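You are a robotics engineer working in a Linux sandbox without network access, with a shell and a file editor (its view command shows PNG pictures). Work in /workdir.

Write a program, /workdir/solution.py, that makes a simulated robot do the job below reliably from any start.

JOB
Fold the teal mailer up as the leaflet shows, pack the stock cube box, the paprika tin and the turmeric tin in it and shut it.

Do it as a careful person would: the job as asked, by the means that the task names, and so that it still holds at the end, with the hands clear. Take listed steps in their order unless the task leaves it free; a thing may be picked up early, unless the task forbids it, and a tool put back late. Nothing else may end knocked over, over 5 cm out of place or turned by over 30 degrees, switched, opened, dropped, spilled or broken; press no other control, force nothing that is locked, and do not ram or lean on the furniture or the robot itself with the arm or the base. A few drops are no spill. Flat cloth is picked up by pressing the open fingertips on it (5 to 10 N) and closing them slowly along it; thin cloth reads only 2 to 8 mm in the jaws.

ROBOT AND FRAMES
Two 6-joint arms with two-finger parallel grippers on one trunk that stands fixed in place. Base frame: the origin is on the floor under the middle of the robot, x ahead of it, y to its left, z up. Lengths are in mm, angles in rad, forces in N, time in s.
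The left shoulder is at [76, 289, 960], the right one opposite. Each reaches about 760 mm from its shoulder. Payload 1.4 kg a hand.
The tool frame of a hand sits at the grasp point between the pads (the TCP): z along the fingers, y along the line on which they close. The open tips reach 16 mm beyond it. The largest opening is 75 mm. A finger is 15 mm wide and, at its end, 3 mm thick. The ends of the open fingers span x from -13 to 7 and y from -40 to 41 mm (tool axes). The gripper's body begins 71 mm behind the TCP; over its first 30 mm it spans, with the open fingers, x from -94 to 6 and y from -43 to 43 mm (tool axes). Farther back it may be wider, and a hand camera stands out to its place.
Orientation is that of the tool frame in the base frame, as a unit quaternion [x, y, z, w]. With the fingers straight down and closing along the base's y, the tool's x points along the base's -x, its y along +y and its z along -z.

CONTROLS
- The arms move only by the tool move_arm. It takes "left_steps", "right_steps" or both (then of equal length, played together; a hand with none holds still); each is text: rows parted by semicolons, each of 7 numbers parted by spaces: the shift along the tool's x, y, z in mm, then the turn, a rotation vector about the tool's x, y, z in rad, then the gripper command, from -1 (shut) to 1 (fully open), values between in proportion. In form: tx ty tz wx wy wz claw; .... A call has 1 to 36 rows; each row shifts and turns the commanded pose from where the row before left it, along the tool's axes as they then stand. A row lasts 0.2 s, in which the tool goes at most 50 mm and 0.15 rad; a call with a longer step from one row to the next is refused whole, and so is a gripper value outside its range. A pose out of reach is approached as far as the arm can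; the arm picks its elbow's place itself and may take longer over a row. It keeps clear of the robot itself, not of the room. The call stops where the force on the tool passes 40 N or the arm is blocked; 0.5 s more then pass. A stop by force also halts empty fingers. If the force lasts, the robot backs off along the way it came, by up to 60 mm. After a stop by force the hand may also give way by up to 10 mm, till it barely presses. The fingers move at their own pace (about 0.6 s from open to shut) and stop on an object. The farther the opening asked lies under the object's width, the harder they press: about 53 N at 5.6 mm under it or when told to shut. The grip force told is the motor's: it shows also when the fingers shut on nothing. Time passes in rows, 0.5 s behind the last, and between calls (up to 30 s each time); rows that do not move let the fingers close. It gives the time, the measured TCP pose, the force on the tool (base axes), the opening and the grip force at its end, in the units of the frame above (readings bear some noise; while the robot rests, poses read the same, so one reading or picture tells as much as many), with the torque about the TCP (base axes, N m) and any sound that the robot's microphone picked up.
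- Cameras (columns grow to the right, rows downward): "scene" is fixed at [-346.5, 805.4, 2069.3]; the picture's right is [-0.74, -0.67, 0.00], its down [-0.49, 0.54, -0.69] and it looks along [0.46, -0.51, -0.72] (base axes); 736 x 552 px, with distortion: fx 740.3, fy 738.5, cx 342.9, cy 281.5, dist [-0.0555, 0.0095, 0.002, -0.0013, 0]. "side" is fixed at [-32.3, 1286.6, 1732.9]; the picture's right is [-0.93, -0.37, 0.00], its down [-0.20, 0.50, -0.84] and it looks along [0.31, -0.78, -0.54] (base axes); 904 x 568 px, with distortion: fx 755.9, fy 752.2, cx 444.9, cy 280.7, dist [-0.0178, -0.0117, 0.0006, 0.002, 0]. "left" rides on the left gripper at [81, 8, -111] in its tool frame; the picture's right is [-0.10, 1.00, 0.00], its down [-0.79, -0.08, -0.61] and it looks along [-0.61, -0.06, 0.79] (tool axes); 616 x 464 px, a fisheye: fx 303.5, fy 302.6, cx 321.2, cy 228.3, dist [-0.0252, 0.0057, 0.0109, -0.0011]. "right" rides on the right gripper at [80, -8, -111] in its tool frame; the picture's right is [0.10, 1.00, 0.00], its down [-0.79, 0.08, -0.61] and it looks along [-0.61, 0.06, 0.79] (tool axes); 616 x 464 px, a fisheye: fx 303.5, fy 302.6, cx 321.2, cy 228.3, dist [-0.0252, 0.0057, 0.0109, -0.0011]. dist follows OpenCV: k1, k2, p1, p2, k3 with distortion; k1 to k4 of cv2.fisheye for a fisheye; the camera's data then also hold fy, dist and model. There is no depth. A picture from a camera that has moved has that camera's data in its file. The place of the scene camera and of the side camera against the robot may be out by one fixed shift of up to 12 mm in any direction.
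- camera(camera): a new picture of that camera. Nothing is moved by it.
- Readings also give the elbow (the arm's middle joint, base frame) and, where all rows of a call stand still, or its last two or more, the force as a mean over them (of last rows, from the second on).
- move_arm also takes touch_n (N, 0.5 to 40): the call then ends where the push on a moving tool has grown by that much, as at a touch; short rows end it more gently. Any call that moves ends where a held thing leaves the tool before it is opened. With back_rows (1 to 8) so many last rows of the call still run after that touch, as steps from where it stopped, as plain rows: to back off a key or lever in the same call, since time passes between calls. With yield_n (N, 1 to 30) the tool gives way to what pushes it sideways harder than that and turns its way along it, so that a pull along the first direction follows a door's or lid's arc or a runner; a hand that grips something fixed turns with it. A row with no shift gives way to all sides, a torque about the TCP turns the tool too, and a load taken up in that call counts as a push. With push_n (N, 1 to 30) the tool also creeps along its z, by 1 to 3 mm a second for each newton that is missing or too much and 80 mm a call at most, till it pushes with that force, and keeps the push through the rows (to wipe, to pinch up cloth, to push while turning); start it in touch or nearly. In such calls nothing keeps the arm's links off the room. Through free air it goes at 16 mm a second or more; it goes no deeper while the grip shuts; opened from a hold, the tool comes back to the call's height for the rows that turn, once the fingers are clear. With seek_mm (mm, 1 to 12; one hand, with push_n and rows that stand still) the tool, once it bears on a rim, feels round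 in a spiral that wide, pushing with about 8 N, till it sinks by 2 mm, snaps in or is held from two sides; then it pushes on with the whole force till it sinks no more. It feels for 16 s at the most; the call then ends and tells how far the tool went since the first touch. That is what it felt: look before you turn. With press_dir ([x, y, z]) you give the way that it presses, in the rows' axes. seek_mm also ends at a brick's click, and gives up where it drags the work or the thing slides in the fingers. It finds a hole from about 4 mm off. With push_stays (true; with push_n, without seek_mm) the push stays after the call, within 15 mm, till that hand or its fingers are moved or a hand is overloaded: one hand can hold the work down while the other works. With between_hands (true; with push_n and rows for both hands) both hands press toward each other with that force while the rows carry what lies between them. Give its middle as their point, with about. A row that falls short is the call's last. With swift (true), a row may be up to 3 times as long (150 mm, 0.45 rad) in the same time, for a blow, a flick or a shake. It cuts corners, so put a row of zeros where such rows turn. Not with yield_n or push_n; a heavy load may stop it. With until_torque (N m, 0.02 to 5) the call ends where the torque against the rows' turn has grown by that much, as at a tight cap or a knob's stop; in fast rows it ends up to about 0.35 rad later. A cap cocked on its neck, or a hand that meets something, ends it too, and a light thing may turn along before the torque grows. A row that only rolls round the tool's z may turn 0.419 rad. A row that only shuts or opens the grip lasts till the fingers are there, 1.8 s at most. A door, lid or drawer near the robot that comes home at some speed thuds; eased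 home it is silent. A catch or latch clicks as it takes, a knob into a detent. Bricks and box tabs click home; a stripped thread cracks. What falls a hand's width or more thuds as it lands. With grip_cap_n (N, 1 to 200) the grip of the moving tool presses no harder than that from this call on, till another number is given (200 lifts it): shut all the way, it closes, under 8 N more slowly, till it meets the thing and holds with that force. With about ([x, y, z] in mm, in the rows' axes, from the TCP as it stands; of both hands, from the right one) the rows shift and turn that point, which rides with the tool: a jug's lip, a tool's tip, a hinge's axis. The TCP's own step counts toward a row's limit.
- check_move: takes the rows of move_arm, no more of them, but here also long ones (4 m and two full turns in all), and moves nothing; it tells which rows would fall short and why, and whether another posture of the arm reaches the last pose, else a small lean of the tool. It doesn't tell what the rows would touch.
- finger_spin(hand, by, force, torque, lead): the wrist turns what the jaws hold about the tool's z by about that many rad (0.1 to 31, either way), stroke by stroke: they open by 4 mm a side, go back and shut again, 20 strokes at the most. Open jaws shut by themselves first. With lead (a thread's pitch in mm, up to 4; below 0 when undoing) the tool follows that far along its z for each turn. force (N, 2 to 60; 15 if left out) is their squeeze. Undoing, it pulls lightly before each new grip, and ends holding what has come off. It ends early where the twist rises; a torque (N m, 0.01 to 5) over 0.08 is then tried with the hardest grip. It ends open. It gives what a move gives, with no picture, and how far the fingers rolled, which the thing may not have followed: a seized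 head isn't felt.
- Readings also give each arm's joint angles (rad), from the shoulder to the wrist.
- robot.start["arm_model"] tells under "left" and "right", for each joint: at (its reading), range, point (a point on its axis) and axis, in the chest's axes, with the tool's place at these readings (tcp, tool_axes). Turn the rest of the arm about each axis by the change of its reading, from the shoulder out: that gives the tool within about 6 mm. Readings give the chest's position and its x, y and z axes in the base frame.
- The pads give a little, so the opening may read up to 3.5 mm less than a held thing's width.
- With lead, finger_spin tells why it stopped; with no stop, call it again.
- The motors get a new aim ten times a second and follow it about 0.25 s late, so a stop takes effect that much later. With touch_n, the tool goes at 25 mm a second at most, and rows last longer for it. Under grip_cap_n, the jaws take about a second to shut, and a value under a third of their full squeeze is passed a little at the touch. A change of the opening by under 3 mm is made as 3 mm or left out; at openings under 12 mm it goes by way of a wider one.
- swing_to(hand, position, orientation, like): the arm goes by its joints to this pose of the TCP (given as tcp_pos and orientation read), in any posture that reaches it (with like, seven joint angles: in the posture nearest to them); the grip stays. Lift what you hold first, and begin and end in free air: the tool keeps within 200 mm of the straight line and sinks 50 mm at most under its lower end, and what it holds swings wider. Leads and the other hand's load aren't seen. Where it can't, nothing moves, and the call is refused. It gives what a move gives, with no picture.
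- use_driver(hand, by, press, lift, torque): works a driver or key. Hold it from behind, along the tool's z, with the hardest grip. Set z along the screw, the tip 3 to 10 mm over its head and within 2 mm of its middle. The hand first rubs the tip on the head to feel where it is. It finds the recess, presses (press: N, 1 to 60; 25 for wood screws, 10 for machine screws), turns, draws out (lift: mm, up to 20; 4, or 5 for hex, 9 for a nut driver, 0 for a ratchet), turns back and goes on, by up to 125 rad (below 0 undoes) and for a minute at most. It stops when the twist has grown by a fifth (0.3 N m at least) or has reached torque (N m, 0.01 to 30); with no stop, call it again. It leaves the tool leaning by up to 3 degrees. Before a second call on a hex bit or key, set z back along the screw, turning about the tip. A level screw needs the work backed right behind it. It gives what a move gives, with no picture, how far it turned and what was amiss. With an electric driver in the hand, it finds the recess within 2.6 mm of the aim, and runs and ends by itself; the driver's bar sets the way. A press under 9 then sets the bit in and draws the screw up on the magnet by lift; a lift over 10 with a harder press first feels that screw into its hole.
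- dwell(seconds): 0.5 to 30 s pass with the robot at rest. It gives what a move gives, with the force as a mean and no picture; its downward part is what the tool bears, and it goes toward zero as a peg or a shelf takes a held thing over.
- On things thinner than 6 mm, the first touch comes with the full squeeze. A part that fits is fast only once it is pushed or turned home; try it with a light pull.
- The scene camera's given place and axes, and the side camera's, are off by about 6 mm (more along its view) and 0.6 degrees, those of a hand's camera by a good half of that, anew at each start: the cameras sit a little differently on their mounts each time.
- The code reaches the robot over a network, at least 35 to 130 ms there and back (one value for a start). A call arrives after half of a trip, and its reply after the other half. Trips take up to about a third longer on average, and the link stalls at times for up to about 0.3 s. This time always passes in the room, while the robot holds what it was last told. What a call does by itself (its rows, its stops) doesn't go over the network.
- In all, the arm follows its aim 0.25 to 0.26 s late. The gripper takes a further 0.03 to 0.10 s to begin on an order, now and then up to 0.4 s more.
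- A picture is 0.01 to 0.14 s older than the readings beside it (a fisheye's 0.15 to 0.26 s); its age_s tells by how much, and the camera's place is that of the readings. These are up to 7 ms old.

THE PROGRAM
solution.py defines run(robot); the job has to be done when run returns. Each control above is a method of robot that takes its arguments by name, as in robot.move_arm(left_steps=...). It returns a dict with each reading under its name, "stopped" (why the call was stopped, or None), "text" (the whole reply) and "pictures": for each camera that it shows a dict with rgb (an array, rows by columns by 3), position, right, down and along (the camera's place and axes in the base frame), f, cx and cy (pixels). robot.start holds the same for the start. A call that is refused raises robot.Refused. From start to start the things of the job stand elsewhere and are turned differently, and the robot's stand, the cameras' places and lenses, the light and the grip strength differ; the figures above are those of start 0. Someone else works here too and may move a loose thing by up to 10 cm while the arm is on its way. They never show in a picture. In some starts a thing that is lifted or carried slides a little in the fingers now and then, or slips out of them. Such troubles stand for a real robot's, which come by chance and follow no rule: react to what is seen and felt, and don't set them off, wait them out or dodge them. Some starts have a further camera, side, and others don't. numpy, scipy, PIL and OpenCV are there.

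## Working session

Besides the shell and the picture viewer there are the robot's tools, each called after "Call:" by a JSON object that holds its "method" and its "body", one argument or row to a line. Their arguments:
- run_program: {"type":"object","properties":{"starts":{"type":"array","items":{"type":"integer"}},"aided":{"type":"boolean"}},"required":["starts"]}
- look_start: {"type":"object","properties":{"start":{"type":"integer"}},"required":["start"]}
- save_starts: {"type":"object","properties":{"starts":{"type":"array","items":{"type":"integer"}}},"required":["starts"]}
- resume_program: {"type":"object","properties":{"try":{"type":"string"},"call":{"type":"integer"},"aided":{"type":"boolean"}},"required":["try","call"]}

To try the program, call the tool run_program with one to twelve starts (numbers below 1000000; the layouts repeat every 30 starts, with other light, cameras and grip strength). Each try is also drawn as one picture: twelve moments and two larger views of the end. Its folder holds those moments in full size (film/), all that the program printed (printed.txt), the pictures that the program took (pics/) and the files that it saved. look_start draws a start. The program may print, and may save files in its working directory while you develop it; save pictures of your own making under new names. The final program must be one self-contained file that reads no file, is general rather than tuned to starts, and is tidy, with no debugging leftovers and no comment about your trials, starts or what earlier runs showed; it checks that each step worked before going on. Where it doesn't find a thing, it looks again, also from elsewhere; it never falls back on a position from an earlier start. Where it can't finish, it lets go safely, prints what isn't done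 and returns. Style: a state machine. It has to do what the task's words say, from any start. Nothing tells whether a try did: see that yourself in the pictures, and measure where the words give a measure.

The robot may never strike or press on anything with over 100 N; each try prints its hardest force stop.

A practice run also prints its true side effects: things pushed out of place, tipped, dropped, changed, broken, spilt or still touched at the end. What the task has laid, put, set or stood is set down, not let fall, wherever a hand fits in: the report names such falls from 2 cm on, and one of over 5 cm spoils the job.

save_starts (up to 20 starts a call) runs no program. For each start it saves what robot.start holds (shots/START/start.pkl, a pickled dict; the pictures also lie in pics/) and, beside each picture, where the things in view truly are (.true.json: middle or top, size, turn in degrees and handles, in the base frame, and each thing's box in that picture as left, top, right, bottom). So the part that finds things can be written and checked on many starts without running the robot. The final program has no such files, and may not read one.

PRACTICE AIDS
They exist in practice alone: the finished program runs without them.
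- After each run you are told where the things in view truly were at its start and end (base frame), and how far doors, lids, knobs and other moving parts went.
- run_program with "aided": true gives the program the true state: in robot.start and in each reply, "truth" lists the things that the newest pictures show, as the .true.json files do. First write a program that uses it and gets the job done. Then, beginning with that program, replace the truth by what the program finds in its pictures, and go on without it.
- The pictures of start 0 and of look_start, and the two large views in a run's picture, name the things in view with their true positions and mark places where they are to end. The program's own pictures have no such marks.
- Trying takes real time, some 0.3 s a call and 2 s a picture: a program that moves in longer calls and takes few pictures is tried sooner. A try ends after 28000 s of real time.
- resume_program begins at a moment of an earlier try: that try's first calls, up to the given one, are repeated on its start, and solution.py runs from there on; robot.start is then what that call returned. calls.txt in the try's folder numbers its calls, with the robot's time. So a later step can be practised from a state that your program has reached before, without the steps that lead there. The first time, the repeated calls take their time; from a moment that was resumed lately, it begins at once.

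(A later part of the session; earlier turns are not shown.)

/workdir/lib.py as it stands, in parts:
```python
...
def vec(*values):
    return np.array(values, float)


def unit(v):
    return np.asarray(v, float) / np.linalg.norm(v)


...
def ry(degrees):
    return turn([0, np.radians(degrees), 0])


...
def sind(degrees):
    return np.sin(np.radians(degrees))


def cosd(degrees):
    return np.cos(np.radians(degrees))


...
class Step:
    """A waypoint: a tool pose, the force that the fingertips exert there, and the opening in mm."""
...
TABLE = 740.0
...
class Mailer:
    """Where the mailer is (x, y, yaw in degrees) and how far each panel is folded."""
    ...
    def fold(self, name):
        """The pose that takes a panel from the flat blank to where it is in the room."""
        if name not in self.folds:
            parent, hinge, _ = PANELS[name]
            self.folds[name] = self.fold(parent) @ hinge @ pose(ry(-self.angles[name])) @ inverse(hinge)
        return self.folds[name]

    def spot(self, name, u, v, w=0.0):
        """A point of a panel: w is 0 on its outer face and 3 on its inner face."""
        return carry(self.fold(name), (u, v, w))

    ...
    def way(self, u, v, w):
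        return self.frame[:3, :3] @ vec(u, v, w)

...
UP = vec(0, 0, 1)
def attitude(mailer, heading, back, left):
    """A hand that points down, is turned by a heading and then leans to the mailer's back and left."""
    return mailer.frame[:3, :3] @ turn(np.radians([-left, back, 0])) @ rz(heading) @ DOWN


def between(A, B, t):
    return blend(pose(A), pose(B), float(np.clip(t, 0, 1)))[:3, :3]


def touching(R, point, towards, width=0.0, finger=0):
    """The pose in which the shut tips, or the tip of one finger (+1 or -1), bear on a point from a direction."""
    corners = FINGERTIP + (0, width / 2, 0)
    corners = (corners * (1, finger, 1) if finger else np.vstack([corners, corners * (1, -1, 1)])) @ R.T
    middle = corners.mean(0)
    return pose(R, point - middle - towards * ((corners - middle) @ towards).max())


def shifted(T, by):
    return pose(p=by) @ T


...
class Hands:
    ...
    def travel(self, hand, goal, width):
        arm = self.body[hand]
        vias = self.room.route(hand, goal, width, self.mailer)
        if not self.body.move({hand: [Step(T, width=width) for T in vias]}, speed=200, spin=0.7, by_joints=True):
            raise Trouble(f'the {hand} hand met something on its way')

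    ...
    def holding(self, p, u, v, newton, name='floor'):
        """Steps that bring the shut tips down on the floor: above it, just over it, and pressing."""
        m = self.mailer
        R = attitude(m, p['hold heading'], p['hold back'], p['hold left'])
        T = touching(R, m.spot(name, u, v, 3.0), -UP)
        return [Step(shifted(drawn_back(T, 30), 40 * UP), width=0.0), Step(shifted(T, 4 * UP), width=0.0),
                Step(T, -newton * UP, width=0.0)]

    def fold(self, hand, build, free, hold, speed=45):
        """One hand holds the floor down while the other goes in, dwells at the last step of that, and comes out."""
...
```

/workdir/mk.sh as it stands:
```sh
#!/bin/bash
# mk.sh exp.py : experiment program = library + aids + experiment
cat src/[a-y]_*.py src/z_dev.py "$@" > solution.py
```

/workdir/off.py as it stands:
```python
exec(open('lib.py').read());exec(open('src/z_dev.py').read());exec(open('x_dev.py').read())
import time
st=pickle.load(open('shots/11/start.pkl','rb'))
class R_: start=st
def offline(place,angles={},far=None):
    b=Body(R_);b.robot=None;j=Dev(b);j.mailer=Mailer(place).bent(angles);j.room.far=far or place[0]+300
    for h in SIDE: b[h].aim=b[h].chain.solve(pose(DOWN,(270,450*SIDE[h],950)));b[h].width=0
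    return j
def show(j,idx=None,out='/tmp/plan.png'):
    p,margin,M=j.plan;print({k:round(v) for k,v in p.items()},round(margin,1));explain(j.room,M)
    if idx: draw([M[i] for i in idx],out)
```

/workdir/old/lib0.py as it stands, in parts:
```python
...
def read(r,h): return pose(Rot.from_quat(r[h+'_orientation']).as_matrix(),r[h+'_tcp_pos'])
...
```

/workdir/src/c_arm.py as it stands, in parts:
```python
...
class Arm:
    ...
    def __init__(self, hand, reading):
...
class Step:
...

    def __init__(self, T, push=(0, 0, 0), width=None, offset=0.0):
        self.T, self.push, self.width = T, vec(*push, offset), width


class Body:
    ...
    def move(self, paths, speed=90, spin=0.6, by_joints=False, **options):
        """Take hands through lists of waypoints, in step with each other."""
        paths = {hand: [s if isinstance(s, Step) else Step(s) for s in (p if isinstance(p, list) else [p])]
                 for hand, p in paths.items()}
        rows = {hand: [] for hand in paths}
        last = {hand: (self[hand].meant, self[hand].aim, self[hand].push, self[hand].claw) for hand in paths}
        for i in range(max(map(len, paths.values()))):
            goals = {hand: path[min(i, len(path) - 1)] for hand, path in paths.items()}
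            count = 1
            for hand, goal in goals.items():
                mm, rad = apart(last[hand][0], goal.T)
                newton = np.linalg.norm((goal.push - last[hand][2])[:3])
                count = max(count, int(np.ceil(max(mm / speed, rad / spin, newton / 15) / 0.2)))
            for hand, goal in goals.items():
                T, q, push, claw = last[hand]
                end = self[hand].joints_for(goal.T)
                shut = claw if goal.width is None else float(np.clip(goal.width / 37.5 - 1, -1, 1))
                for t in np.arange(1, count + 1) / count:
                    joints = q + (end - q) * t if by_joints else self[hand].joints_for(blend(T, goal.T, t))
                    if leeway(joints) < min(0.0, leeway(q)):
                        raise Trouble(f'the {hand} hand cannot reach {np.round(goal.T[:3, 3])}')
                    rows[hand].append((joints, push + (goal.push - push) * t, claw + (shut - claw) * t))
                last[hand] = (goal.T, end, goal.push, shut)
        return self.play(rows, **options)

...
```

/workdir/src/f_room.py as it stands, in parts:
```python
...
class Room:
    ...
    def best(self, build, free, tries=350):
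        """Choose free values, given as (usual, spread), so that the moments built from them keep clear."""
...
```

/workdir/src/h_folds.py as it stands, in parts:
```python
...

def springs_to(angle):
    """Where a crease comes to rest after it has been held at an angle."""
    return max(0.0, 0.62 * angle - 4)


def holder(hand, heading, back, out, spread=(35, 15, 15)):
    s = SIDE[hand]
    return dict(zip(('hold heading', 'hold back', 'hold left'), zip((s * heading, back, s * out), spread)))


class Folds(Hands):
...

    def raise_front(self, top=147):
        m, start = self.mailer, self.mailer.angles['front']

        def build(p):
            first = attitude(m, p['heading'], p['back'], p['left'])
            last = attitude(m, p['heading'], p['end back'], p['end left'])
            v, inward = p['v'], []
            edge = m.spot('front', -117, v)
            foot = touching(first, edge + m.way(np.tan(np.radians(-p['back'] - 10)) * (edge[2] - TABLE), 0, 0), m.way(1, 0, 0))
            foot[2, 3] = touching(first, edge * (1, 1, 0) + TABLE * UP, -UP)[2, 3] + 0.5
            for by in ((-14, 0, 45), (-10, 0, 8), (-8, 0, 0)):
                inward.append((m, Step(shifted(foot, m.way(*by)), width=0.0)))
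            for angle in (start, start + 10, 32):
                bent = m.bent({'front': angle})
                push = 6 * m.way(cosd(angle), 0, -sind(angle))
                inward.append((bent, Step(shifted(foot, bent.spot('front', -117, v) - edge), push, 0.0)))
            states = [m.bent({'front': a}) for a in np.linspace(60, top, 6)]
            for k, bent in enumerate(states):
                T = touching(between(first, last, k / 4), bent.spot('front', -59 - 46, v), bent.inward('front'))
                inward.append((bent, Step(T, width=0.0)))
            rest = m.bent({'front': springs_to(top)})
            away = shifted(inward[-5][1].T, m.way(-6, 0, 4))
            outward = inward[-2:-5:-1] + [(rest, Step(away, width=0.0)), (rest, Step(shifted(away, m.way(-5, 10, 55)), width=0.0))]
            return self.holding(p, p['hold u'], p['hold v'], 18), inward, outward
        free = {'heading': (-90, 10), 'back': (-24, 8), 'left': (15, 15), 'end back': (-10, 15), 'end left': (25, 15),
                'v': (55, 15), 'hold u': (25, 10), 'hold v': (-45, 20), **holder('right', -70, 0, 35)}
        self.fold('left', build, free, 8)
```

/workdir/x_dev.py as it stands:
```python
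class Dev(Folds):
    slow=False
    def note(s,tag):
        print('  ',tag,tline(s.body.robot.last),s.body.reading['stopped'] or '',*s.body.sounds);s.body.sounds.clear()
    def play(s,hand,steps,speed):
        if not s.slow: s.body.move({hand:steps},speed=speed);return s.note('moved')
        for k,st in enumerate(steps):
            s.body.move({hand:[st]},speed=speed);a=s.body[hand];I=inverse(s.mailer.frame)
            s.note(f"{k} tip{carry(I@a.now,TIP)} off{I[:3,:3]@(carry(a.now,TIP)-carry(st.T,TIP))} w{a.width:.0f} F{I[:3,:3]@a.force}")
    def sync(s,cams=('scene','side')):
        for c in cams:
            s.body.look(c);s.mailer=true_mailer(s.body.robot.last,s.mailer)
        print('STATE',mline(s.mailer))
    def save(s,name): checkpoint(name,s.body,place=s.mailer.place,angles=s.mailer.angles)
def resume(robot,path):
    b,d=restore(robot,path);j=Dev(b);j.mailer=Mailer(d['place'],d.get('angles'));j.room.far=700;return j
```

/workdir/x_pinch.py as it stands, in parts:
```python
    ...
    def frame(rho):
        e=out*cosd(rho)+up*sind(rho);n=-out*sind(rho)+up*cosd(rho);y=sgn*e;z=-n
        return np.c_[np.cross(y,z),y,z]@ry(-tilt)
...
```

```bash
cd /workdir; head -18 runs/026_start11/printed.txt
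```

```text
STATE (375.9,95.4,-6.6) 
front F 12 N 22 tilt 0
  0 th0.4 w68.5 f9 in[-4.2 -0.3] out(r,n)[64.2 -2.6] F[ 4.2 23.5] 
  8 th9.4 w68.0 f15 in[-3.6 -0.8] out(r,n)[64.2 -4.2] F[ 1.7 21. ] 
  12 th13.0 w67.8 f13 in[-3.6 -0.4] out(r,n)[64.  -4.3] F[ 2.5 19.7] 
  16 th17.6 w67.4 f12 in[-3.9 -0.3] out(r,n)[63.3 -4.8] F[ 3.  18.4] 
  20 th21.7 w67.2 f10 in[-3.7  0. ] out(r,n)[63.5 -4.9] F[ 1.9 18.8] 
  24 th25.3 w66.8 f8 in[-3.9  0.3] out(r,n)[63.1 -4.7] F[ 1.7 17.3] 
  28 th6.3 w52.5 f0 in[-2.9  0.7] out(r,n)[47.6 15.8] F[-2.9 13.9] 
   (373.1,95.6,-6.4) F=6
left inner F 12 N 22 tilt 0
  0 th0.1 w72.0 f8 in[-8.4 -1.1] out(r,n)[63.6 -3.7] F[ 1.4 19.3] 
  8 th8.9 w70.6 f10 in[-6.1 -0.8] out(r,n)[64.3 -4.3] F[ 1.9 16. ] 
  12 th13.1 w70.3 f9 in[-6.3 -0.6] out(r,n)[63.8 -4.6] F[ 1.4 15.6] 
  16 th17.4 w70.1 f7 in[-6.7 -0.4] out(r,n)[63.3 -4.9] F[ 1.3 17.2] 
  20 th21.7 w65.1 f7 in[-2.7 -0.6] out(r,n)[62.1 -5.5] F[ 3.3 16.5] 
  24 th24.2 w58.4 f7 in[ 4.  -0.5] out(r,n)[61.8 -5.9] F[ 3.1 15.5] 
  28 th28.4 w57.8 f12 in[ 4.1 -0.5] out(r,n)[61.  -6.8] F[ 2.8 16.4] 
```

```bash
cd /workdir; python3 - <<'E'
s=open('src/h_folds.py').read()
a=s.index("    def raise_front")
s=s[:a]+'''    def raise_front(self, top=147):
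        m, start = self.mailer, self.mailer.angles['front']

        def build(p):
            first = attitude(m, p['heading'], p['back'], p['left'])
            last = attitude(m, p['heading'], p['end back'], p['end left'])
            v, inward = p['v'], []
            edge = m.spot('front', -117, v)
            foot = touching(first, edge, m.way(1, 0, 0))
            foot[2, 3] = touching(first, edge * (1, 1, 0) + TABLE * UP, -UP)[2, 3]
            for by, press in (((-12, 0, 45), 0), ((-7, 0, 4), 0), ((-6, 0, 0), 4)):
                inward.append((m, Step(shifted(foot, m.way(*by)), -press * UP, 0.0)))
            inward.append((m, Step(foot, m.way(10, 0, -2), 0.0)))
            for angle in (start + 12, 35, 52, 70):
                bent = m.bent({'front': angle})
                push = 10 * m.way(cosd(angle), 0, -sind(angle)) + K * (0.38 * angle + 6) / 58 * bent.inward('front')
                inward.append((bent, Step(shifted(foot, bent.spot('front', -117, v) - edge), push, 0.0)))
            states = [m.bent({'front': a}) for a in np.linspace(85, top, 5)]
            for k, bent in enumerate(states):
                T = touching(between(first, last, (k + 1) / 3), bent.spot('front', -59 - 45, v), bent.inward('front'))
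                inward.append((bent, Step(T, K * (0.38 * bent.angles['front'] + 6) / 45 * bent.inward('front'), 0.0)))
            rest = m.bent({'front': springs_to(top)})
            away = shifted(inward[-5][1].T, m.way(-12, 0, 0))
            outward = [(bent, Step(step.T, width=0.0)) for bent, step in inward[-2:-5:-1]]
            outward += [(rest, Step(away, width=0.0)), (rest, Step(shifted(away, m.way(-5, 10, 55)), width=0.0))]
            return self.holding(p, p['hold u'], p['hold v'], 22), inward, outward
        free = {'heading': (-90, 3), 'back': (-10, 3), 'left': (0, 3), 'end back': (-10, 15), 'end left': (25, 15),
                'v': (55, 15), 'hold u': (25, 10), 'hold v': (-45, 20), **holder('right', -70, 0, 35)}
        self.fold('left', build, free, 8)
'''
s=s.replace("def springs_to","K = 10.0\n\n\ndef springs_to")
open('src/h_folds.py','w').write(s)
E
cat > e.py <<'E'
def run(robot):
    j=resume(robot,'025_start11/ck_set.pkl');j.sync(['side'])
    j.slow=True;j.raise_front();j.sync(['side']);j.rest('left');j.rest('right');j.sync();j.save('front')
E
./mk.sh x_dev.py e.py
```

```text
(no output)
```

Call:
{"method": "resume_program", "body": {
  "try": "025_start11",
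  "call": 51,
  "aided": true
}}

```text
start 11: the program ran to its end; ended at 119 s after 28 calls; force stops 0; side effects: none; picture: runs/027_start11/film.png
truly, at the start (base frame, mm): teal mailer middle [364.0, 84.0, 741.0], turned -96.0 degrees; stock cube box middle [683.0, -249.0, 762.0], turned -71.0 degrees; teal mailer inside top [368.0, 84.0, 743.0], turned -96.0 degrees; paprika tin middle [603.0, -277.0, 762.0], turned -71.0 degrees; turmeric tin middle [523.0, -305.0, 762.0], turned -71.0 degrees; teal mailer front wall middle [277.0, 93.0, 741.0], turned to 0.0 degrees (shut 90.0, open 0.0); teal mailer right front ear middle [265.0, -27.0, 741.0], turned to -0.0 degrees (shut 90.0, open 0.0); teal mailer right outer wall middle [351.0, -43.0, 741.0], turned to -0.0 degrees (shut 90.0, open 0.0); teal mailer right wall top middle [347.0, -75.0, 741.0], turned to 0.0 degrees (shut 90.0, open 0.0); teal mailer right inner wall middle [344.0, -107.0, 741.0], turned to 0.0 degrees (shut 90.0, open 0.0); teal mailer left front ear middle [290.0, 214.0, 741.0], turned to -0.0 degrees (shut 90.0, open 0.0); teal mailer back wall middle [452.0, 75.0, 741.0], turned to -0.0 degrees (shut 90.0, open 0.0); teal mailer right back ear middle [437.0, -45.0, 741.0], turned to 0.0 degrees (shut 90.0, open 0.0); teal mailer left outer wall middle [377.0, 211.0, 741.0], turned to -0.0 degrees (shut 90.0, open 0.0); teal mailer left wall top middle [381.0, 243.0, 741.0], turned to 0.0 degrees (shut 90.0, open 0.0); teal mailer left back ear middle [463.0, 195.0, 741.0], turned to 0.0 degrees (shut 90.0, open 0.0)
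truly, at the end (base frame, mm): teal mailer middle [379.0, 98.0, 741.0], turned -99.0 degrees; stock cube box middle [683.0, -249.0, 762.0], turned -71.0 degrees; teal mailer inside top [383.0, 97.0, 743.0], turned -99.0 degrees; paprika tin middle [603.0, -277.0, 762.0], turned -71.0 degrees; turmeric tin middle [523.0, -305.0, 762.0], turned -71.0 degrees; teal mailer left front ear middle [312.0, 231.0, 744.0], turned to 0.0 degrees (shut 90.0, open 0.0); teal mailer right inner wall middle [350.0, -92.0, 742.0], turned to -0.0 degrees (shut 90.0, open 0.0); teal mailer left inner wall middle [408.0, 287.0, 742.0], turned to -0.0 degrees (shut 90.0, open 0.0); teal mailer left wall top middle [403.0, 256.0, 742.0], turned to -0.0 degrees (shut 90.0, open 0.0); teal mailer right wall top middle [355.0, -60.0, 742.0], turned to -0.0 degrees (shut 90.0, open 0.0); teal mailer left outer wall middle [398.0, 224.0, 742.0], turned to 0.2 degrees (shut 90.0, open 0.0); teal mailer right outer wall middle [360.0, -28.0, 742.0], turned to 0.0 degrees (shut 90.0, open 0.0); teal mailer right front ear middle [275.0, -9.0, 744.0], turned to 0.0 degrees (shut 90.0, open 0.0); teal mailer right back ear middle [446.0, -35.0, 742.0], turned to 0.0 degrees (shut 90.0, open 0.0); teal mailer front wall middle [292.0, 111.0, 744.0], turned to 6.0 degrees (shut 90.0, open 0.0); teal mailer left back ear middle [483.0, 204.0, 742.0], turned to 0.0 degrees (shut 90.0, open 0.0)
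truly, parts that move: teal mailer front wall turns from 90 (shut) to 0 (open) degrees: 0 at the start, 0 to 18.3 on the way, 6 at the end; teal mailer right front ear turns from 90 (shut) to 0 (open) degrees: -0 at the start, -0 to -0 on the way, 0 at the end; teal mailer right outer wall turns from 90 (shut) to 0 (open) degrees: -0 at the start, -0 to 0.1 on the way, 0 at the end; teal mailer right wall top turns from 90 (shut) to 0 (open) degrees: 0 at the start, 0 to 0 on the way, -0 at the end; teal mailer right inner wall turns from 90 (shut) to 0 (open) degrees: 0 at the start, 0 to 0 on the way, -0 at the end; teal mailer left front ear turns from 90 (shut) to 0 (open) degrees: -0 at the start, -0 to -0 on the way, 0 at the end; teal mailer back wall turns from 90 (shut) to 0 (open) degrees: -0 at the start, -0 to 0.1 on the way, 0 at the end; teal mailer right back ear turns from 90 (shut) to 0 (open) degrees: 0 at the start, 0 to 0 on the way, 0 at the end
STATE (374.3,95.7,-6.5) F=5
plan {'heading': -91, 'back': -11, 'left': 1, 'end back': -15, 'end left': 26, 'v': 48, 'hold u': 25, 'hold v': -48, 'hold heading': 69, 'hold back': -1, 'hold left': -34} 8.1
   0 tip[-129.9   49.5    2.9] off[-2.9  2.  -1.8] w0 F[-1.4 -0.6  2.6] M(374,96,741,-6,t0) F=4.9 
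   1 tip[-132.    51.     0.4] off[-6.1  3.5 -0.3] w0 F[-3.8 -0.2 10.9] M(374,96,741,-6,t0) F=4.9 
   2 tip[-117.4   52.7    3.2] off[2.6 5.2 2.5] w0 F[-7.1  0.9 -0.1] M(377,97,741,-8,t0) F=4.8 
   3 tip[-114.2   53.    16.5] off[3.7 5.5 3.8] w0 F[-3.7  0.6 -5.6] M(378,97,741,-8,t0) F=18.3 
   4 tip[-81.6  38.9  42.9] off[28.8 -8.6 13.6] w0 F[ 0.8 -0.9 -2.2] M(379,97,741,-9,t0) F=6.0 
   5 tip[-72.8  42.8  52.8] off[26.1 -4.7 10.8] w0 F[-1.1 -0.7 -2.7] M(379,97,741,-9,t0) F=6.0 
   6 tip[-66.   46.1  53.5] off[17.3 -1.4  2.3] w0 F[-2.1  1.5  0. ] M(379,98,741,-9,t0) F=6.0 
   7 tip[-34.8  43.5  66.1] off[32.7 -4.  20.1] w0 F[ 2.9 -3.9 -0.6] M(379,98,741,-9,t0) F=6.0 
   8 tip[-20.7  46.4  66.3] off[34.8 -1.1 19.5] w0 F[ 4.2 -3.7 -1.8] M(379,98,741,-9,t0) F=6.0 
   9 tip[-13.7  53.1  57.1] off[30.2  5.5 12.7] w0 F[-2.  -0.5  1.9] M(379,98,741,-9,t0) F=6.0 
   10 tip[-10.3  58.7  42.9] off[22.7 11.2  4.2] w0 F[-4.2  0.1  1.5] M(379,98,741,-9,t0) F=6.0 
   11 tip[-19.3  58.8  21.9] off[ 4.6 11.3 -8.2] w0 F[-2.1  0.3  1.8] M(379,98,741,-9,t0) F=6.0 
   held M(379,98,741,-9,t0) F=6.0 
   0 tip[-35.8  46.9  38.8] off[-2.8 -0.6  0. ] w0 F[ 4.  -0.9 -2.4] M(379,98,741,-9,t0) F=6.0 
   1 tip[-45.6  49.5  44.3] off[-1.7  1.9 -0.1] w0 F[ 1.8  0.6 -3.9] M(379,98,741,-9,t0) F=6.0 
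   2 tip[-55.1  45.8  48.4] off[ 0.4 -1.8  1.6] w0 F[-2.5  2.3 -0.6] M(379,98,741,-9,t0) F=6.0 
   3 tip[-80.8  46.9  46.3] off[-1.3 -0.6  0.3] w0 F[-2.2  2.9 -1.3] M(379,98,741,-9,t0) F=6.0 
   4 tip[-85.2  57.3 101.8] off[-0.7 -0.2  0.8] w0 F[ 0.5 -0.9 -2.6] M(379,98,741,-9,t0) F=6.0 
STATE (378.8,98.1,-8.8) F=6
STATE (378.8,98.1,-8.8) F=6
CHECKPOINT front call 79
```

```bash
cd /workdir; python3 - <<'E'
s=open('src/h_folds.py').read()
a=s.index("    def raise_front")
s=s[:a]+'''    def raise_front(self, top=147):
        m, start = self.mailer, self.mailer.angles['front']

        def build(p):
            first = attitude(m, p['heading'], p['back'], p['left'])
            last = attitude(m, p['heading'], p['end back'], p['end left'])
            v, inward = p['v'], []
            edge = m.spot('front', -117, v)
            slope = np.tan(np.radians(-p['back']))
            foot = touching(first, edge + m.way(slope * (edge[2] - TABLE - 1.5), 0, 0), m.way(1, 0, 0), 75, -1)
            foot[2, 3] = touching(first, edge * (1, 1, 0) + TABLE * UP, -UP, 75, -1)[2, 3]
            for by, press in (((-14, 0, 45), 0), ((-8, 0, 5), 0), ((-7, 0, 0), 3)):
                inward.append((m, Step(shifted(foot, m.way(*by)), -press * UP, 75, -37)))
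            inward.append((m, Step(foot, m.way(6, 0, -2), 75, -37)))
            for angle, under in ((start + 12, 1), (35, 3), (50, 5)):
                bent = m.bent({'front': angle})
                push = 5 * m.way(1, 0, 0) + K * (0.38 * angle + 6) / 58 * bent.inward('front')
                inward.append((bent, Step(shifted(foot, bent.spot('front', -117 + under, v) - edge), push, 75, -37)))
            states = [m.bent({'front': a}) for a in np.linspace(70, top, 6)]
            for k, bent in enumerate(states):
                width = max(26, 66 - 14 * k)
                T = touching(between(first, last, (k + 1) / 3), bent.spot('front', -59 - 45, v), bent.inward('front'), width, -1)
                inward.append((bent, Step(T, K * (0.38 * bent.angles['front'] + 6) / 45 * bent.inward('front'), width, -width / 2)))
            rest = m.bent({'front': springs_to(top)})
            outward = [(bent, Step(step.T, width=step.width)) for bent, step in inward[-2:-5:-1]]
            away = shifted(inward[-6][1].T, m.way(0, 0, 3))
            outward += [(rest, Step(away, width=66)), (rest, Step(shifted(away, m.way(-5, 10, 55)), width=66))]
            return self.holding(p, p['hold u'], p['hold v'], 22), inward, outward
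        free = {'heading': (-90, 3), 'back': (-35, 5), 'left': (0, 3), 'end back': (-10, 15), 'end left': (25, 15),
                'v': (35, 12), 'hold u': (30, 10), 'hold v': (-20, 15), **holder('right', -70, 0, 35)}
        self.fold('left', build, free, 8)
'''
s=s.replace("K = 10.0","K = 6.0")
open('src/h_folds.py','w').write(s)
E
cat src/[a-y]_*.py > lib.py; cat > /tmp/o1.py <<'E'
exec(open('off.py').read())
for pl in((375,95,-6),(370,0,0)):
    j=offline(pl,{'front':6});j.raise_front();show(j,[3,7,12] if pl[1]==95 else None)
E
python3 /tmp/o1.py;./mk.sh x_dev.py e.py
```

```text
{'heading': -91, 'back': -34, 'left': 1, 'end back': -14, 'end left': 29, 'v': 36, 'hold u': 30, 'hold v': -20, 'hold heading': 70, 'hold back': 0, 'hold left': -35} 8.7
{'heading': -91, 'back': -31, 'left': 1, 'end back': -15, 'end left': 28, 'v': 30, 'hold u': 30, 'hold v': -23, 'hold heading': 64, 'hold back': 3, 'hold left': -31} 8.6
```

View /tmp/plan.png

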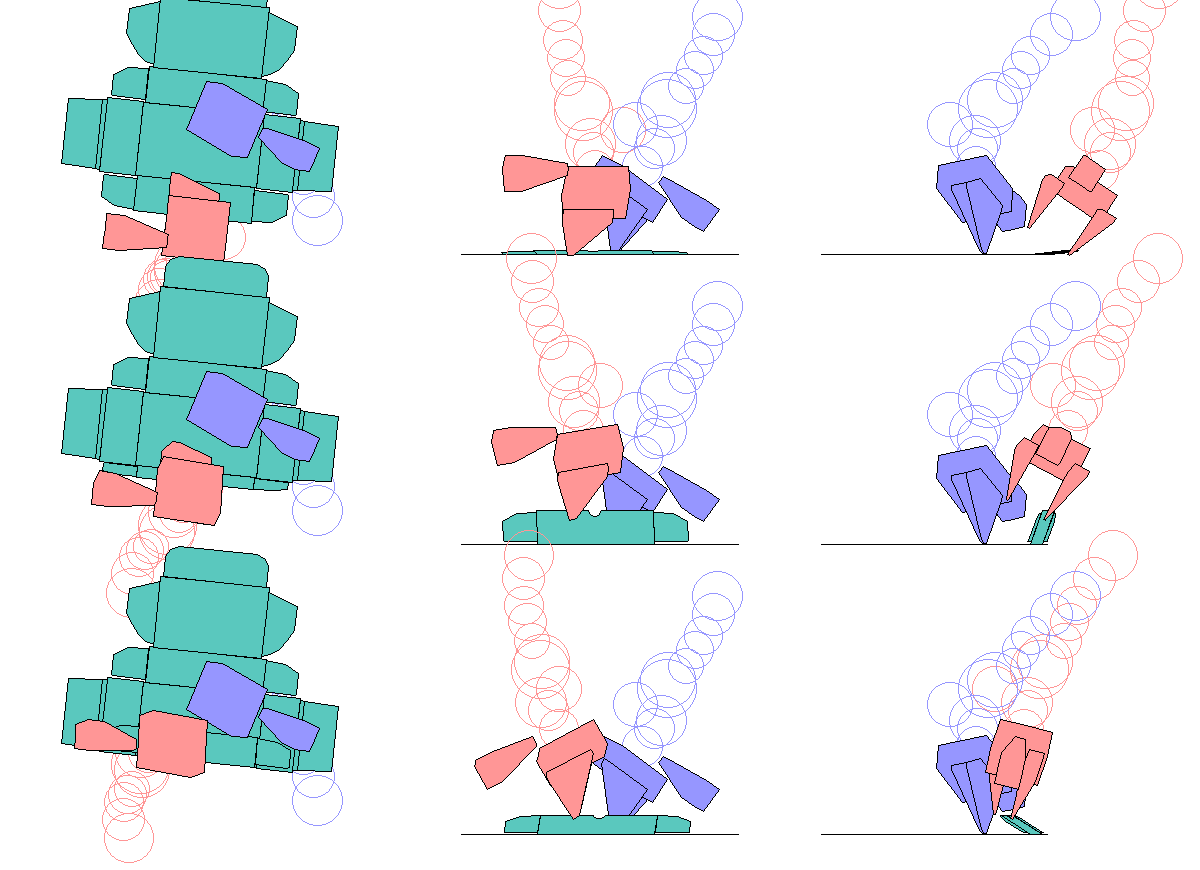

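Call:
{"method": "resume_program", "body": {
  "try": "025_start11",
  "call": 51,
  "aided": true
}}

```text
start 11: the program ran to its end; ended at 120 s after 28 calls; force stops 1, the hardest at 40 N; side effects: none; picture: runs/028_start11/film.png
truly, at the start (base frame, mm): teal mailer middle [364.0, 84.0, 741.0], turned -96.0 degrees; stock cube box middle [683.0, -249.0, 762.0], turned -71.0 degrees; teal mailer inside top [368.0, 84.0, 743.0], turned -96.0 degrees; paprika tin middle [603.0, -277.0, 762.0], turned -71.0 degrees; turmeric tin middle [523.0, -305.0, 762.0], turned -71.0 degrees; teal mailer front wall middle [277.0, 93.0, 741.0], turned to 0.0 degrees (shut 90.0, open 0.0); teal mailer right front ear middle [265.0, -27.0, 741.0], turned to -0.0 degrees (shut 90.0, open 0.0); teal mailer right outer wall middle [351.0, -43.0, 741.0], turned to -0.0 degrees (shut 90.0, open 0.0); teal mailer right wall top middle [347.0, -75.0, 741.0], turned to 0.0 degrees (shut 90.0, open 0.0); teal mailer right inner wall middle [344.0, -107.0, 741.0], turned to 0.0 degrees (shut 90.0, open 0.0); teal mailer left front ear middle [290.0, 214.0, 741.0], turned to -0.0 degrees (shut 90.0, open 0.0); teal mailer back wall middle [452.0, 75.0, 741.0], turned to -0.0 degrees (shut 90.0, open 0.0); teal mailer right back ear middle [437.0, -45.0, 741.0], turned to 0.0 degrees (shut 90.0, open 0.0); teal mailer left outer wall middle [377.0, 211.0, 741.0], turned to -0.0 degrees (shut 90.0, open 0.0); teal mailer left wall top middle [381.0, 243.0, 741.0], turned to 0.0 degrees (shut 90.0, open 0.0); teal mailer left back ear middle [463.0, 195.0, 741.0], turned to 0.0 degrees (shut 90.0, open 0.0)
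truly, at the end (base frame, mm): teal mailer middle [447.0, 82.0, 742.0], turned -112.0 degrees; stock cube box middle [683.0, -249.0, 762.0], turned -71.0 degrees; teal mailer inside top [451.0, 81.0, 743.0], turned -112.0 degrees; paprika tin middle [603.0, -277.0, 762.0], turned -71.0 degrees; turmeric tin middle [523.0, -305.0, 762.0], turned -71.0 degrees; teal mailer left front ear middle [412.0, 227.0, 745.0], turned to 0.0 degrees (shut 90.0, open 0.0); teal mailer right inner wall middle [376.0, -96.0, 742.0], turned to -0.0 degrees (shut 90.0, open 0.0); teal mailer right wall top middle [388.0, -66.0, 742.0], turned to -0.0 degrees (shut 90.0, open 0.0); teal mailer right outer wall middle [400.0, -36.0, 742.0], turned to -0.0 degrees (shut 90.0, open 0.0); teal mailer right front ear middle [322.0, 2.0, 745.0], turned to 0.0 degrees (shut 90.0, open 0.0); teal mailer front wall middle [366.0, 114.0, 745.0], turned to 6.8 degrees (shut 90.0, open 0.0); teal mailer left wall top middle [506.0, 231.0, 742.0], turned to -0.0 degrees (shut 90.0, open 0.0); teal mailer left inner wall middle [518.0, 260.0, 742.0], turned to -0.0 degrees (shut 90.0, open 0.0); teal mailer right back ear middle [483.0, -62.0, 742.0], turned to 0.3 degrees (shut 90.0, open 0.0); teal mailer left outer wall middle [495.0, 201.0, 742.0], turned to -0.0 degrees (shut 90.0, open 0.0); teal mailer right lid wing middle [570.0, -84.0, 742.0], turned to 0.3 degrees (shut 90.0, open 0.0)
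truly, parts that move: teal mailer front wall turns from 90 (shut) to 0 (open) degrees: 0 at the start, 0 to 18.3 on the way, 6.8 at the end; teal mailer right front ear turns from 90 (shut) to 0 (open) degrees: -0 at the start, -0 to -0 on the way, 0 at the end; teal mailer right outer wall turns from 90 (shut) to 0 (open) degrees: -0 at the start, -0 to 0.5 on the way, -0 at the end; teal mailer right wall top turns from 90 (shut) to 0 (open) degrees: 0 at the start, 0 to 0 on the way, -0 at the end; teal mailer right inner wall turns from 90 (shut) to 0 (open) degrees: 0 at the start, 0 to 0 on the way, -0 at the end; teal mailer left front ear turns from 90 (shut) to 0 (open) degrees: -0 at the start, -0 to -0 on the way, 0 at the end; teal mailer back wall turns from 90 (shut) to 0 (open) degrees: -0 at the start, -0.1 to 10 on the way, -0.1 at the end; teal mailer right back ear turns from 90 (shut) to 0 (open) degrees: 0 at the start, 0 to 0.3 on the way, 0.3 at the end
STATE (374.3,95.7,-6.5) F=5
plan {'heading': -90, 'back': -34, 'left': 0, 'end back': -14, 'end left': 28, 'v': 35, 'hold u': 30, 'hold v': -19, 'hold heading': 68, 'hold back': 6, 'hold left': -33} 9.6
   0 tip[-93.5  35.8  25.6] off[-2.   1.8 -2.2] w75 F[-1.6  0.   2.8] M(374,96,741,-6,t0) F=4.9 
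   1 tip[-93.8  36.   23.1] off[-3.2  2.   0.3] w75 F[-5.9 -0.5 12.6] M(374,96,741,-6,t0) F=4.9 
   2 tip[-85.4  37.2  24.3] off[-1.8  3.2  1.4] w75 F[-0.3 -0.   1.1] M(375,96,742,-7,t0) F=6.3 stopped in row 3 (left hand): the force on the tool passed its limit at 40 N (the readings are from after the stop); the commanded pose is now the measured one
   3 tip[-78.7  42.3  35.9] off[1.9 8.3 1.4] w75 F[-3.3  0.8 -6.9] M(379,98,743,-8,t2) F=11.2 B=1.9 
   4 tip[-72.1  45.3  52.2] off[-0.5 11.2  2.5] w75 F[-4.5  5.2 -3.2] M(383,99,748,-10,t7) F=13.8 B=6.5 oR=0.5 
   5 tip[-64.4  50.5  61.3] off[-3.5 16.4  2.3] w75 F[-6.2  3.8 -4.2] M(388,101,751,-11,t9) F=15.7 B=9.1 oR=0.4 
   6 tip[-58.7  50.6  54.3] off[-11.9  15.3  -4.6] w67 F[-2.6 -0.3 -5.8] M(394,101,752,-12,t10) F=16.9 B=9.5 oR=0.4 
   7 tip[-58.3  52.4  47.3] off[-18.2  16.8  -8.7] w52 F[-11.2   3.2  -0.4] M(399,102,752,-14,t10) F=17.9 B=10.0 oR=0.4 
   8 tip[-55.1  53.1  40.5] off[-20.8  17.9 -11. ] w39 F[-8.4  1.6 -0.6] M(408,100,752,-16,t10) F=18.1 B=9.6 oR=0.4 
   9 tip[-49.   54.7  34.8] off[-20.2  19.8 -12.6] w26 F[-7.   2.8 -0.2] M(420,96,750,-18,t8) F=18.3 B=7.6 eRB=0.3 oR=0.3 
   10 tip[-35.9  53.1  28.3] off[-17.6  18.2 -13.4] w26 F[-6.5  0.1 -0.4] M(434,90,747,-21,t5) F=14.5 B=5.0 eRB=0.3 
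   11 tip[-22.7  49.8  19.2] off[-13.1  14.9 -14.1] w26 F[-6.2  1.6  1.8] M(447,82,744,-22,t3) F=12.2 B=2.7 eRB=0.3 
   held M(447,82,744,-22,t3) F=12.2 B=2.7 eRB=0.3 
   0 tip[-21.4  37.7  39.9] off[-3.   2.8 -1.8] w26 F[ 3.9 -0.4 -0.5] M(447,82,742,-22,t0) F=6.8 eRB=0.3 
   1 tip[-30.8  36.8  45.5] off[-2.   1.9 -1.8] w26 F[ 6.1 -0.7 -2.5] M(447,82,742,-22,t0) F=6.8 eRB=0.3 
   2 tip[-35.2  35.1  50.6] off[-0.9 -0.1 -0.9] w38 F[-0.3 -0.1 -1.2] M(447,82,742,-22,t0) F=6.8 eRB=0.3 
   3 tip[-47.3  35.2  62.7] off[-0.5 -0.1  0.8] w66 F[ 4.2 -2.  -0.8] M(447,82,742,-22,t0) F=6.8 eRB=0.3 
   4 tip[-50.6  48.8 117.3] off[1.2 3.5 0.5] w66 F[ 0.3 -1.1 -2.5] M(447,82,742,-22,t0) F=6.8 eRB=0.3 
STATE (447.4,82.1,-21.8) F=7
STATE (447.2,82.4,-21.7) F=7
CHECKPOINT front call 79
```

```bash
cd /workdir; python3 - <<'E'
s=open('src/c_arm.py').read()
s=s.replace('''    def __init__(self, T, push=(0, 0, 0), width=None, offset=0.0):
        self.T, self.push, self.width = T, vec(*push, offset), width
''','''    def __init__(self, T, push=(0, 0, 0), width=None, offset=0.0, speed=None):
        self.T, self.push, self.width, self.speed = T, vec(*push, offset), width, speed
''')
s=s.replace('''                count = max(count, int(np.ceil(max(mm / speed, rad / spin, newton / 15) / 0.2)))
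''','''                pace = goal.speed or speed
                count = max(count, int(np.ceil(max((mm + newton) / pace, rad / spin, newton / 15) / 0.2)))
''')
open('src/c_arm.py','w').write(s)
s=open('src/h_folds.py').read()
s=s.replace('''            for by, press in (((-14, 0, 45), 0), ((-8, 0, 5), 0), ((-7, 0, 0), 3)):
                inward.append((m, Step(shifted(foot, m.way(*by)), -press * UP, 75, -37)))
            inward.append((m, Step(foot, m.way(6, 0, -2), 75, -37)))
''','''            for by, press, speed in (((-30, 0, 40), 0, None), ((-10, 0, 6), 0, None), ((-4, 0, 0), 1, 10)):
                inward.append((m, Step(shifted(foot, m.way(*by)), -press * UP, 75, -37, speed)))
            inward.append((m, Step(foot, m.way(6, 0, -1), 75, -37, 10)))
''')
s=s.replace('''    def raise_front(''','''    def drag(self, hand, place):
        """Press both fingertips on the floor and slide the mailer to a place."""
        m, goal = self.mailer, Mailer(place, self.mailer.angles)
        pull = 9 * np.tanh(np.linalg.norm(goal.place[:2] - m.place[:2]) / 5) * unit(goal.frame[:3, 3] - m.frame[:3, 3] + 1e-6)

        def build(p):
            def at(t, lift=0.0, push=(0, 0, 0)):
                there = Mailer(m.place + t * (goal.place - m.place), m.angles)
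                R = attitude(there, p['heading'], 0, 0) @ ry(-p['tilt'])
                return there, Step(shifted(touching(R, there.spot('floor', p['u'], p['v'], 3.0), -UP, 70), lift * UP), push, 70)
            path = [at(0, 70), at(0, 4), at(0, 0, -20 * UP)] + [at(t, 0, pull - 20 * UP) for t in (0.05, 0.5, 1)]
            return path + [at(1, 0, -20 * UP), at(1), at(1, 70)]
        p, margin = self.room.best(lambda p: [(there, {hand: step}) for there, step in build(p)],
                                   {'heading': (0, 60), 'tilt': (0, 10), 'u': (0, 20), 'v': (0, 30)}, 120)
        steps = [step for _, step in build(p)]
        self.travel(hand, steps[0].T, 70)
        self.body.move({hand: steps[1:]}, speed=60, spin=0.4)
        self.mailer = goal

    def raise_front(''')
open('src/h_folds.py','w').write(s)
E
cat > e.py <<'E'
def run(robot):
    j=resume(robot,'025_start11/ck_set.pkl');j.sync(['side'])
    j.drag('left',(398,80,0));j.rest('left');j.sync(['side']);j.save('set')
    j.slow=True;j.raise_front();j.sync(['side']);j.rest('left');j.rest('right');j.sync();j.save('front')
E
./mk.sh x_dev.py e.py
```

```text
(no output)
```

Call:
{"method": "resume_program", "body": {
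  "try": "025_start11",
  "call": 51,
  "aided": true
}}

```text
start 11: the program ran to its end; ended at 135 s after 32 calls; force stops 0; side effects: none; picture: runs/029_start11/film.png
truly, at the start (base frame, mm): teal mailer middle [364.0, 84.0, 741.0], turned -96.0 degrees; stock cube box middle [683.0, -249.0, 762.0], turned -71.0 degrees; teal mailer inside top [368.0, 84.0, 743.0], turned -96.0 degrees; paprika tin middle [603.0, -277.0, 762.0], turned -71.0 degrees; turmeric tin middle [523.0, -305.0, 762.0], turned -71.0 degrees; teal mailer front wall middle [277.0, 93.0, 741.0], turned to 0.0 degrees (shut 90.0, open 0.0); teal mailer right front ear middle [265.0, -27.0, 741.0], turned to -0.0 degrees (shut 90.0, open 0.0); teal mailer right outer wall middle [351.0, -43.0, 741.0], turned to -0.0 degrees (shut 90.0, open 0.0); teal mailer right wall top middle [347.0, -75.0, 741.0], turned to 0.0 degrees (shut 90.0, open 0.0); teal mailer right inner wall middle [344.0, -107.0, 741.0], turned to 0.0 degrees (shut 90.0, open 0.0); teal mailer left front ear middle [290.0, 214.0, 741.0], turned to -0.0 degrees (shut 90.0, open 0.0); teal mailer back wall middle [452.0, 75.0, 741.0], turned to -0.0 degrees (shut 90.0, open 0.0); teal mailer right back ear middle [437.0, -45.0, 741.0], turned to 0.0 degrees (shut 90.0, open 0.0); teal mailer left outer wall middle [377.0, 211.0, 741.0], turned to -0.0 degrees (shut 90.0, open 0.0); teal mailer left wall top middle [381.0, 243.0, 741.0], turned to 0.0 degrees (shut 90.0, open 0.0); teal mailer left back ear middle [463.0, 195.0, 741.0], turned to 0.0 degrees (shut 90.0, open 0.0)
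truly, at the end (base frame, mm): teal mailer middle [391.0, 98.0, 741.0], turned -102.0 degrees; stock cube box middle [683.0, -249.0, 762.0], turned -71.0 degrees; teal mailer inside top [395.0, 97.0, 743.0], turned -102.0 degrees; paprika tin middle [603.0, -277.0, 762.0], turned -71.0 degrees; turmeric tin middle [523.0, -305.0, 762.0], turned -71.0 degrees; teal mailer left front ear middle [334.0, 234.0, 753.0], turned to 0.0 degrees (shut 90.0, open 0.0); teal mailer right inner wall middle [350.0, -89.0, 742.0], turned to -0.0 degrees (shut 90.0, open 0.0); teal mailer left inner wall middle [432.0, 285.0, 742.0], turned to -0.0 degrees (shut 90.0, open 0.0); teal mailer right wall top middle [357.0, -58.0, 742.0], turned to -0.1 degrees (shut 90.0, open 0.0); teal mailer left wall top middle [425.0, 254.0, 742.0], turned to -0.0 degrees (shut 90.0, open 0.0); teal mailer left outer wall middle [418.0, 223.0, 742.0], turned to 0.3 degrees (shut 90.0, open 0.0); teal mailer right outer wall middle [364.0, -26.0, 742.0], turned to 0.6 degrees (shut 90.0, open 0.0); teal mailer right front ear middle [283.0, -2.0, 753.0], turned to -0.0 degrees (shut 90.0, open 0.0); teal mailer front wall middle [307.0, 116.0, 753.0], turned to 23.8 degrees (shut 90.0, open 0.0); teal mailer right back ear middle [450.0, -39.0, 742.0], turned to 0.1 degrees (shut 90.0, open 0.0); teal mailer left back ear middle [501.0, 198.0, 742.0], turned to 0.1 degrees (shut 90.0, open 0.0)
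truly, parts that move: teal mailer front wall turns from 90 (shut) to 0 (open) degrees: 0 at the start, 0 to 51.5 on the way, 23.8 at the end; teal mailer right front ear turns from 90 (shut) to 0 (open) degrees: -0 at the start, -0 to -0 on the way, -0 at the end; teal mailer right outer wall turns from 90 (shut) to 0 (open) degrees: -0 at the start, -0 to 0.8 on the way, 0.6 at the end; teal mailer right wall top turns from 90 (shut) to 0 (open) degrees: 0 at the start, -0.1 to 0 on the way, -0.1 at the end; teal mailer right inner wall turns from 90 (shut) to 0 (open) degrees: 0 at the start, 0 to 0 on the way, -0 at the end; teal mailer left front ear turns from 90 (shut) to 0 (open) degrees: -0 at the start, -0 to -0 on the way, 0 at the end; teal mailer back wall turns from 90 (shut) to 0 (open) degrees: -0 at the start, -0 to 1 on the way, 0.1 at the end; teal mailer right back ear turns from 90 (shut) to 0 (open) degrees: 0 at the start, 0 to 0.1 on the way, 0.1 at the end
STATE (374.3,95.7,-6.5) F=5
STATE (377.8,93.5,-6.5) F=5
CHECKPOINT set call 56
plan {'heading': -89, 'back': -29, 'left': 2, 'end back': -14, 'end left': 24, 'v': 44, 'hold u': 32, 'hold v': -21, 'hold heading': 68, 'hold back': 2, 'hold left': -35} 7.3
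   0 tip[-92.5  44.3  24.6] off[-0.3 -0.  -1.4] w75 F[-1.6  1.3  1.9] M(378,93,741,-6,t0) F=4.9 
   1 tip[-91.4  44.7  20. ] off[-5.2  0.4  0.1] w75 F[-6.4  1.5 10.4] M(378,93,741,-6,t0) F=4.9 
   2 tip[-84.9  44.9  20.6] off[-2.7  0.6  0.7] w75 F[-8.2 -1.   2.3] M(378,93,741,-6,t0) F=4.9 
   3 tip[-82.2  44.9  31.3] off[-2.9  0.6 -0.3] w75 F[-4.5 -1.6 -7.2] M(379,94,741,-6,t0) F=15.3 
   4 tip[-74.1  47.8  45.5] off[-3.8  3.5 -1.3] w75 F[-2.8 -0.3 -7.3] M(381,95,742,-8,t1) F=26.9 B=1.0 oL=0.3 
   5 tip[-64.6  51.9  55.4] off[-5.   7.6 -0.7] w75 F[-3.9 -0.6 -6.6] M(384,96,742,-9,t1) F=39.3 B=0.9 oL=0.5 oR=0.4 
   6 tip[-60.9  52.9  50.5] off[-15.    7.7  -6.2] w66 F[-5.1 -0.5 -4.6] M(385,97,741,-10,t0) F=46.1 oL=0.5 
   7 tip[-60.5  54.1  47. ] off[-20.9   8.9  -7.9] w53 F[-10.2   1.1   1.4] M(387,97,741,-10,t0) F=51.5 oL=0.6 
   8 tip[-66.2  53.7  41.1] off[-32.2   8.9 -10. ] w38 F[-11.    1.5   2.3] M(388,97,741,-11,t0) F=51.5 oL=0.5 oR=0.5 
   9 tip[-76.8  55.3  32.8] off[-48.3  10.8 -14.2] w27 F[-11.4   1.4   4.9] M(390,98,741,-11,t0) F=41.6 oL=0.4 oR=0.7 
   10 tip[-82.4  57.7  20.2] off[-64.4  13.2 -21. ] w27 F[-12.8   0.3   5. ] M(391,98,741,-12,t0) F=27.2 oL=0.4 oR=0.8 
   11 tip[-83.9  57.9  16.1] off[-74.6  13.4 -16.7] w28 F[-17.4   3.2  14.5] M(392,98,741,-12,t0) F=21.1 oL=0.4 oR=0.8 
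   held M(392,98,741,-12,t0) F=21.1 oL=0.4 oR=0.8 
   0 tip[-82.3  56.8  23.2] off[-64.3  12.4 -18.1] w27 F[-2.1  1.2  0.2] M(392,98,741,-12,t0) F=26.5 oL=0.4 oR=0.8 
   1 tip[-78.9  56.8  30.8] off[-50.4  12.3 -16.2] w27 F[-1.   1.7  3.3] M(392,98,741,-12,t0) F=36.1 oL=0.4 oR=0.8 
   2 tip[-70.6  55.2  37.9] off[-36.6  10.3 -13.2] w38 F[-0.5  0.7 -2.1] M(392,98,741,-12,t0) F=41.4 oL=0.4 oR=0.8 
   3 tip[-46.8  45.9  59.5] off[-0.9  0.8 -0.2] w66 F[ 3.2 -1.2 -3.3] M(392,98,741,-12,t0) F=23.8 oL=0.4 oR=0.8 
   4 tip[-51.4  55.  114.3] off[-0.5 -0.1 -0.4] w66 F[-1.4  0.1 -2.5] M(392,98,741,-12,t0) F=23.8 oR=0.8 
STATE (390.4,98.3,-12.2) F=24 oR=1
STATE (390.6,98.5,-12.4) F=24 oR=1
CHECKPOINT front call 83
```

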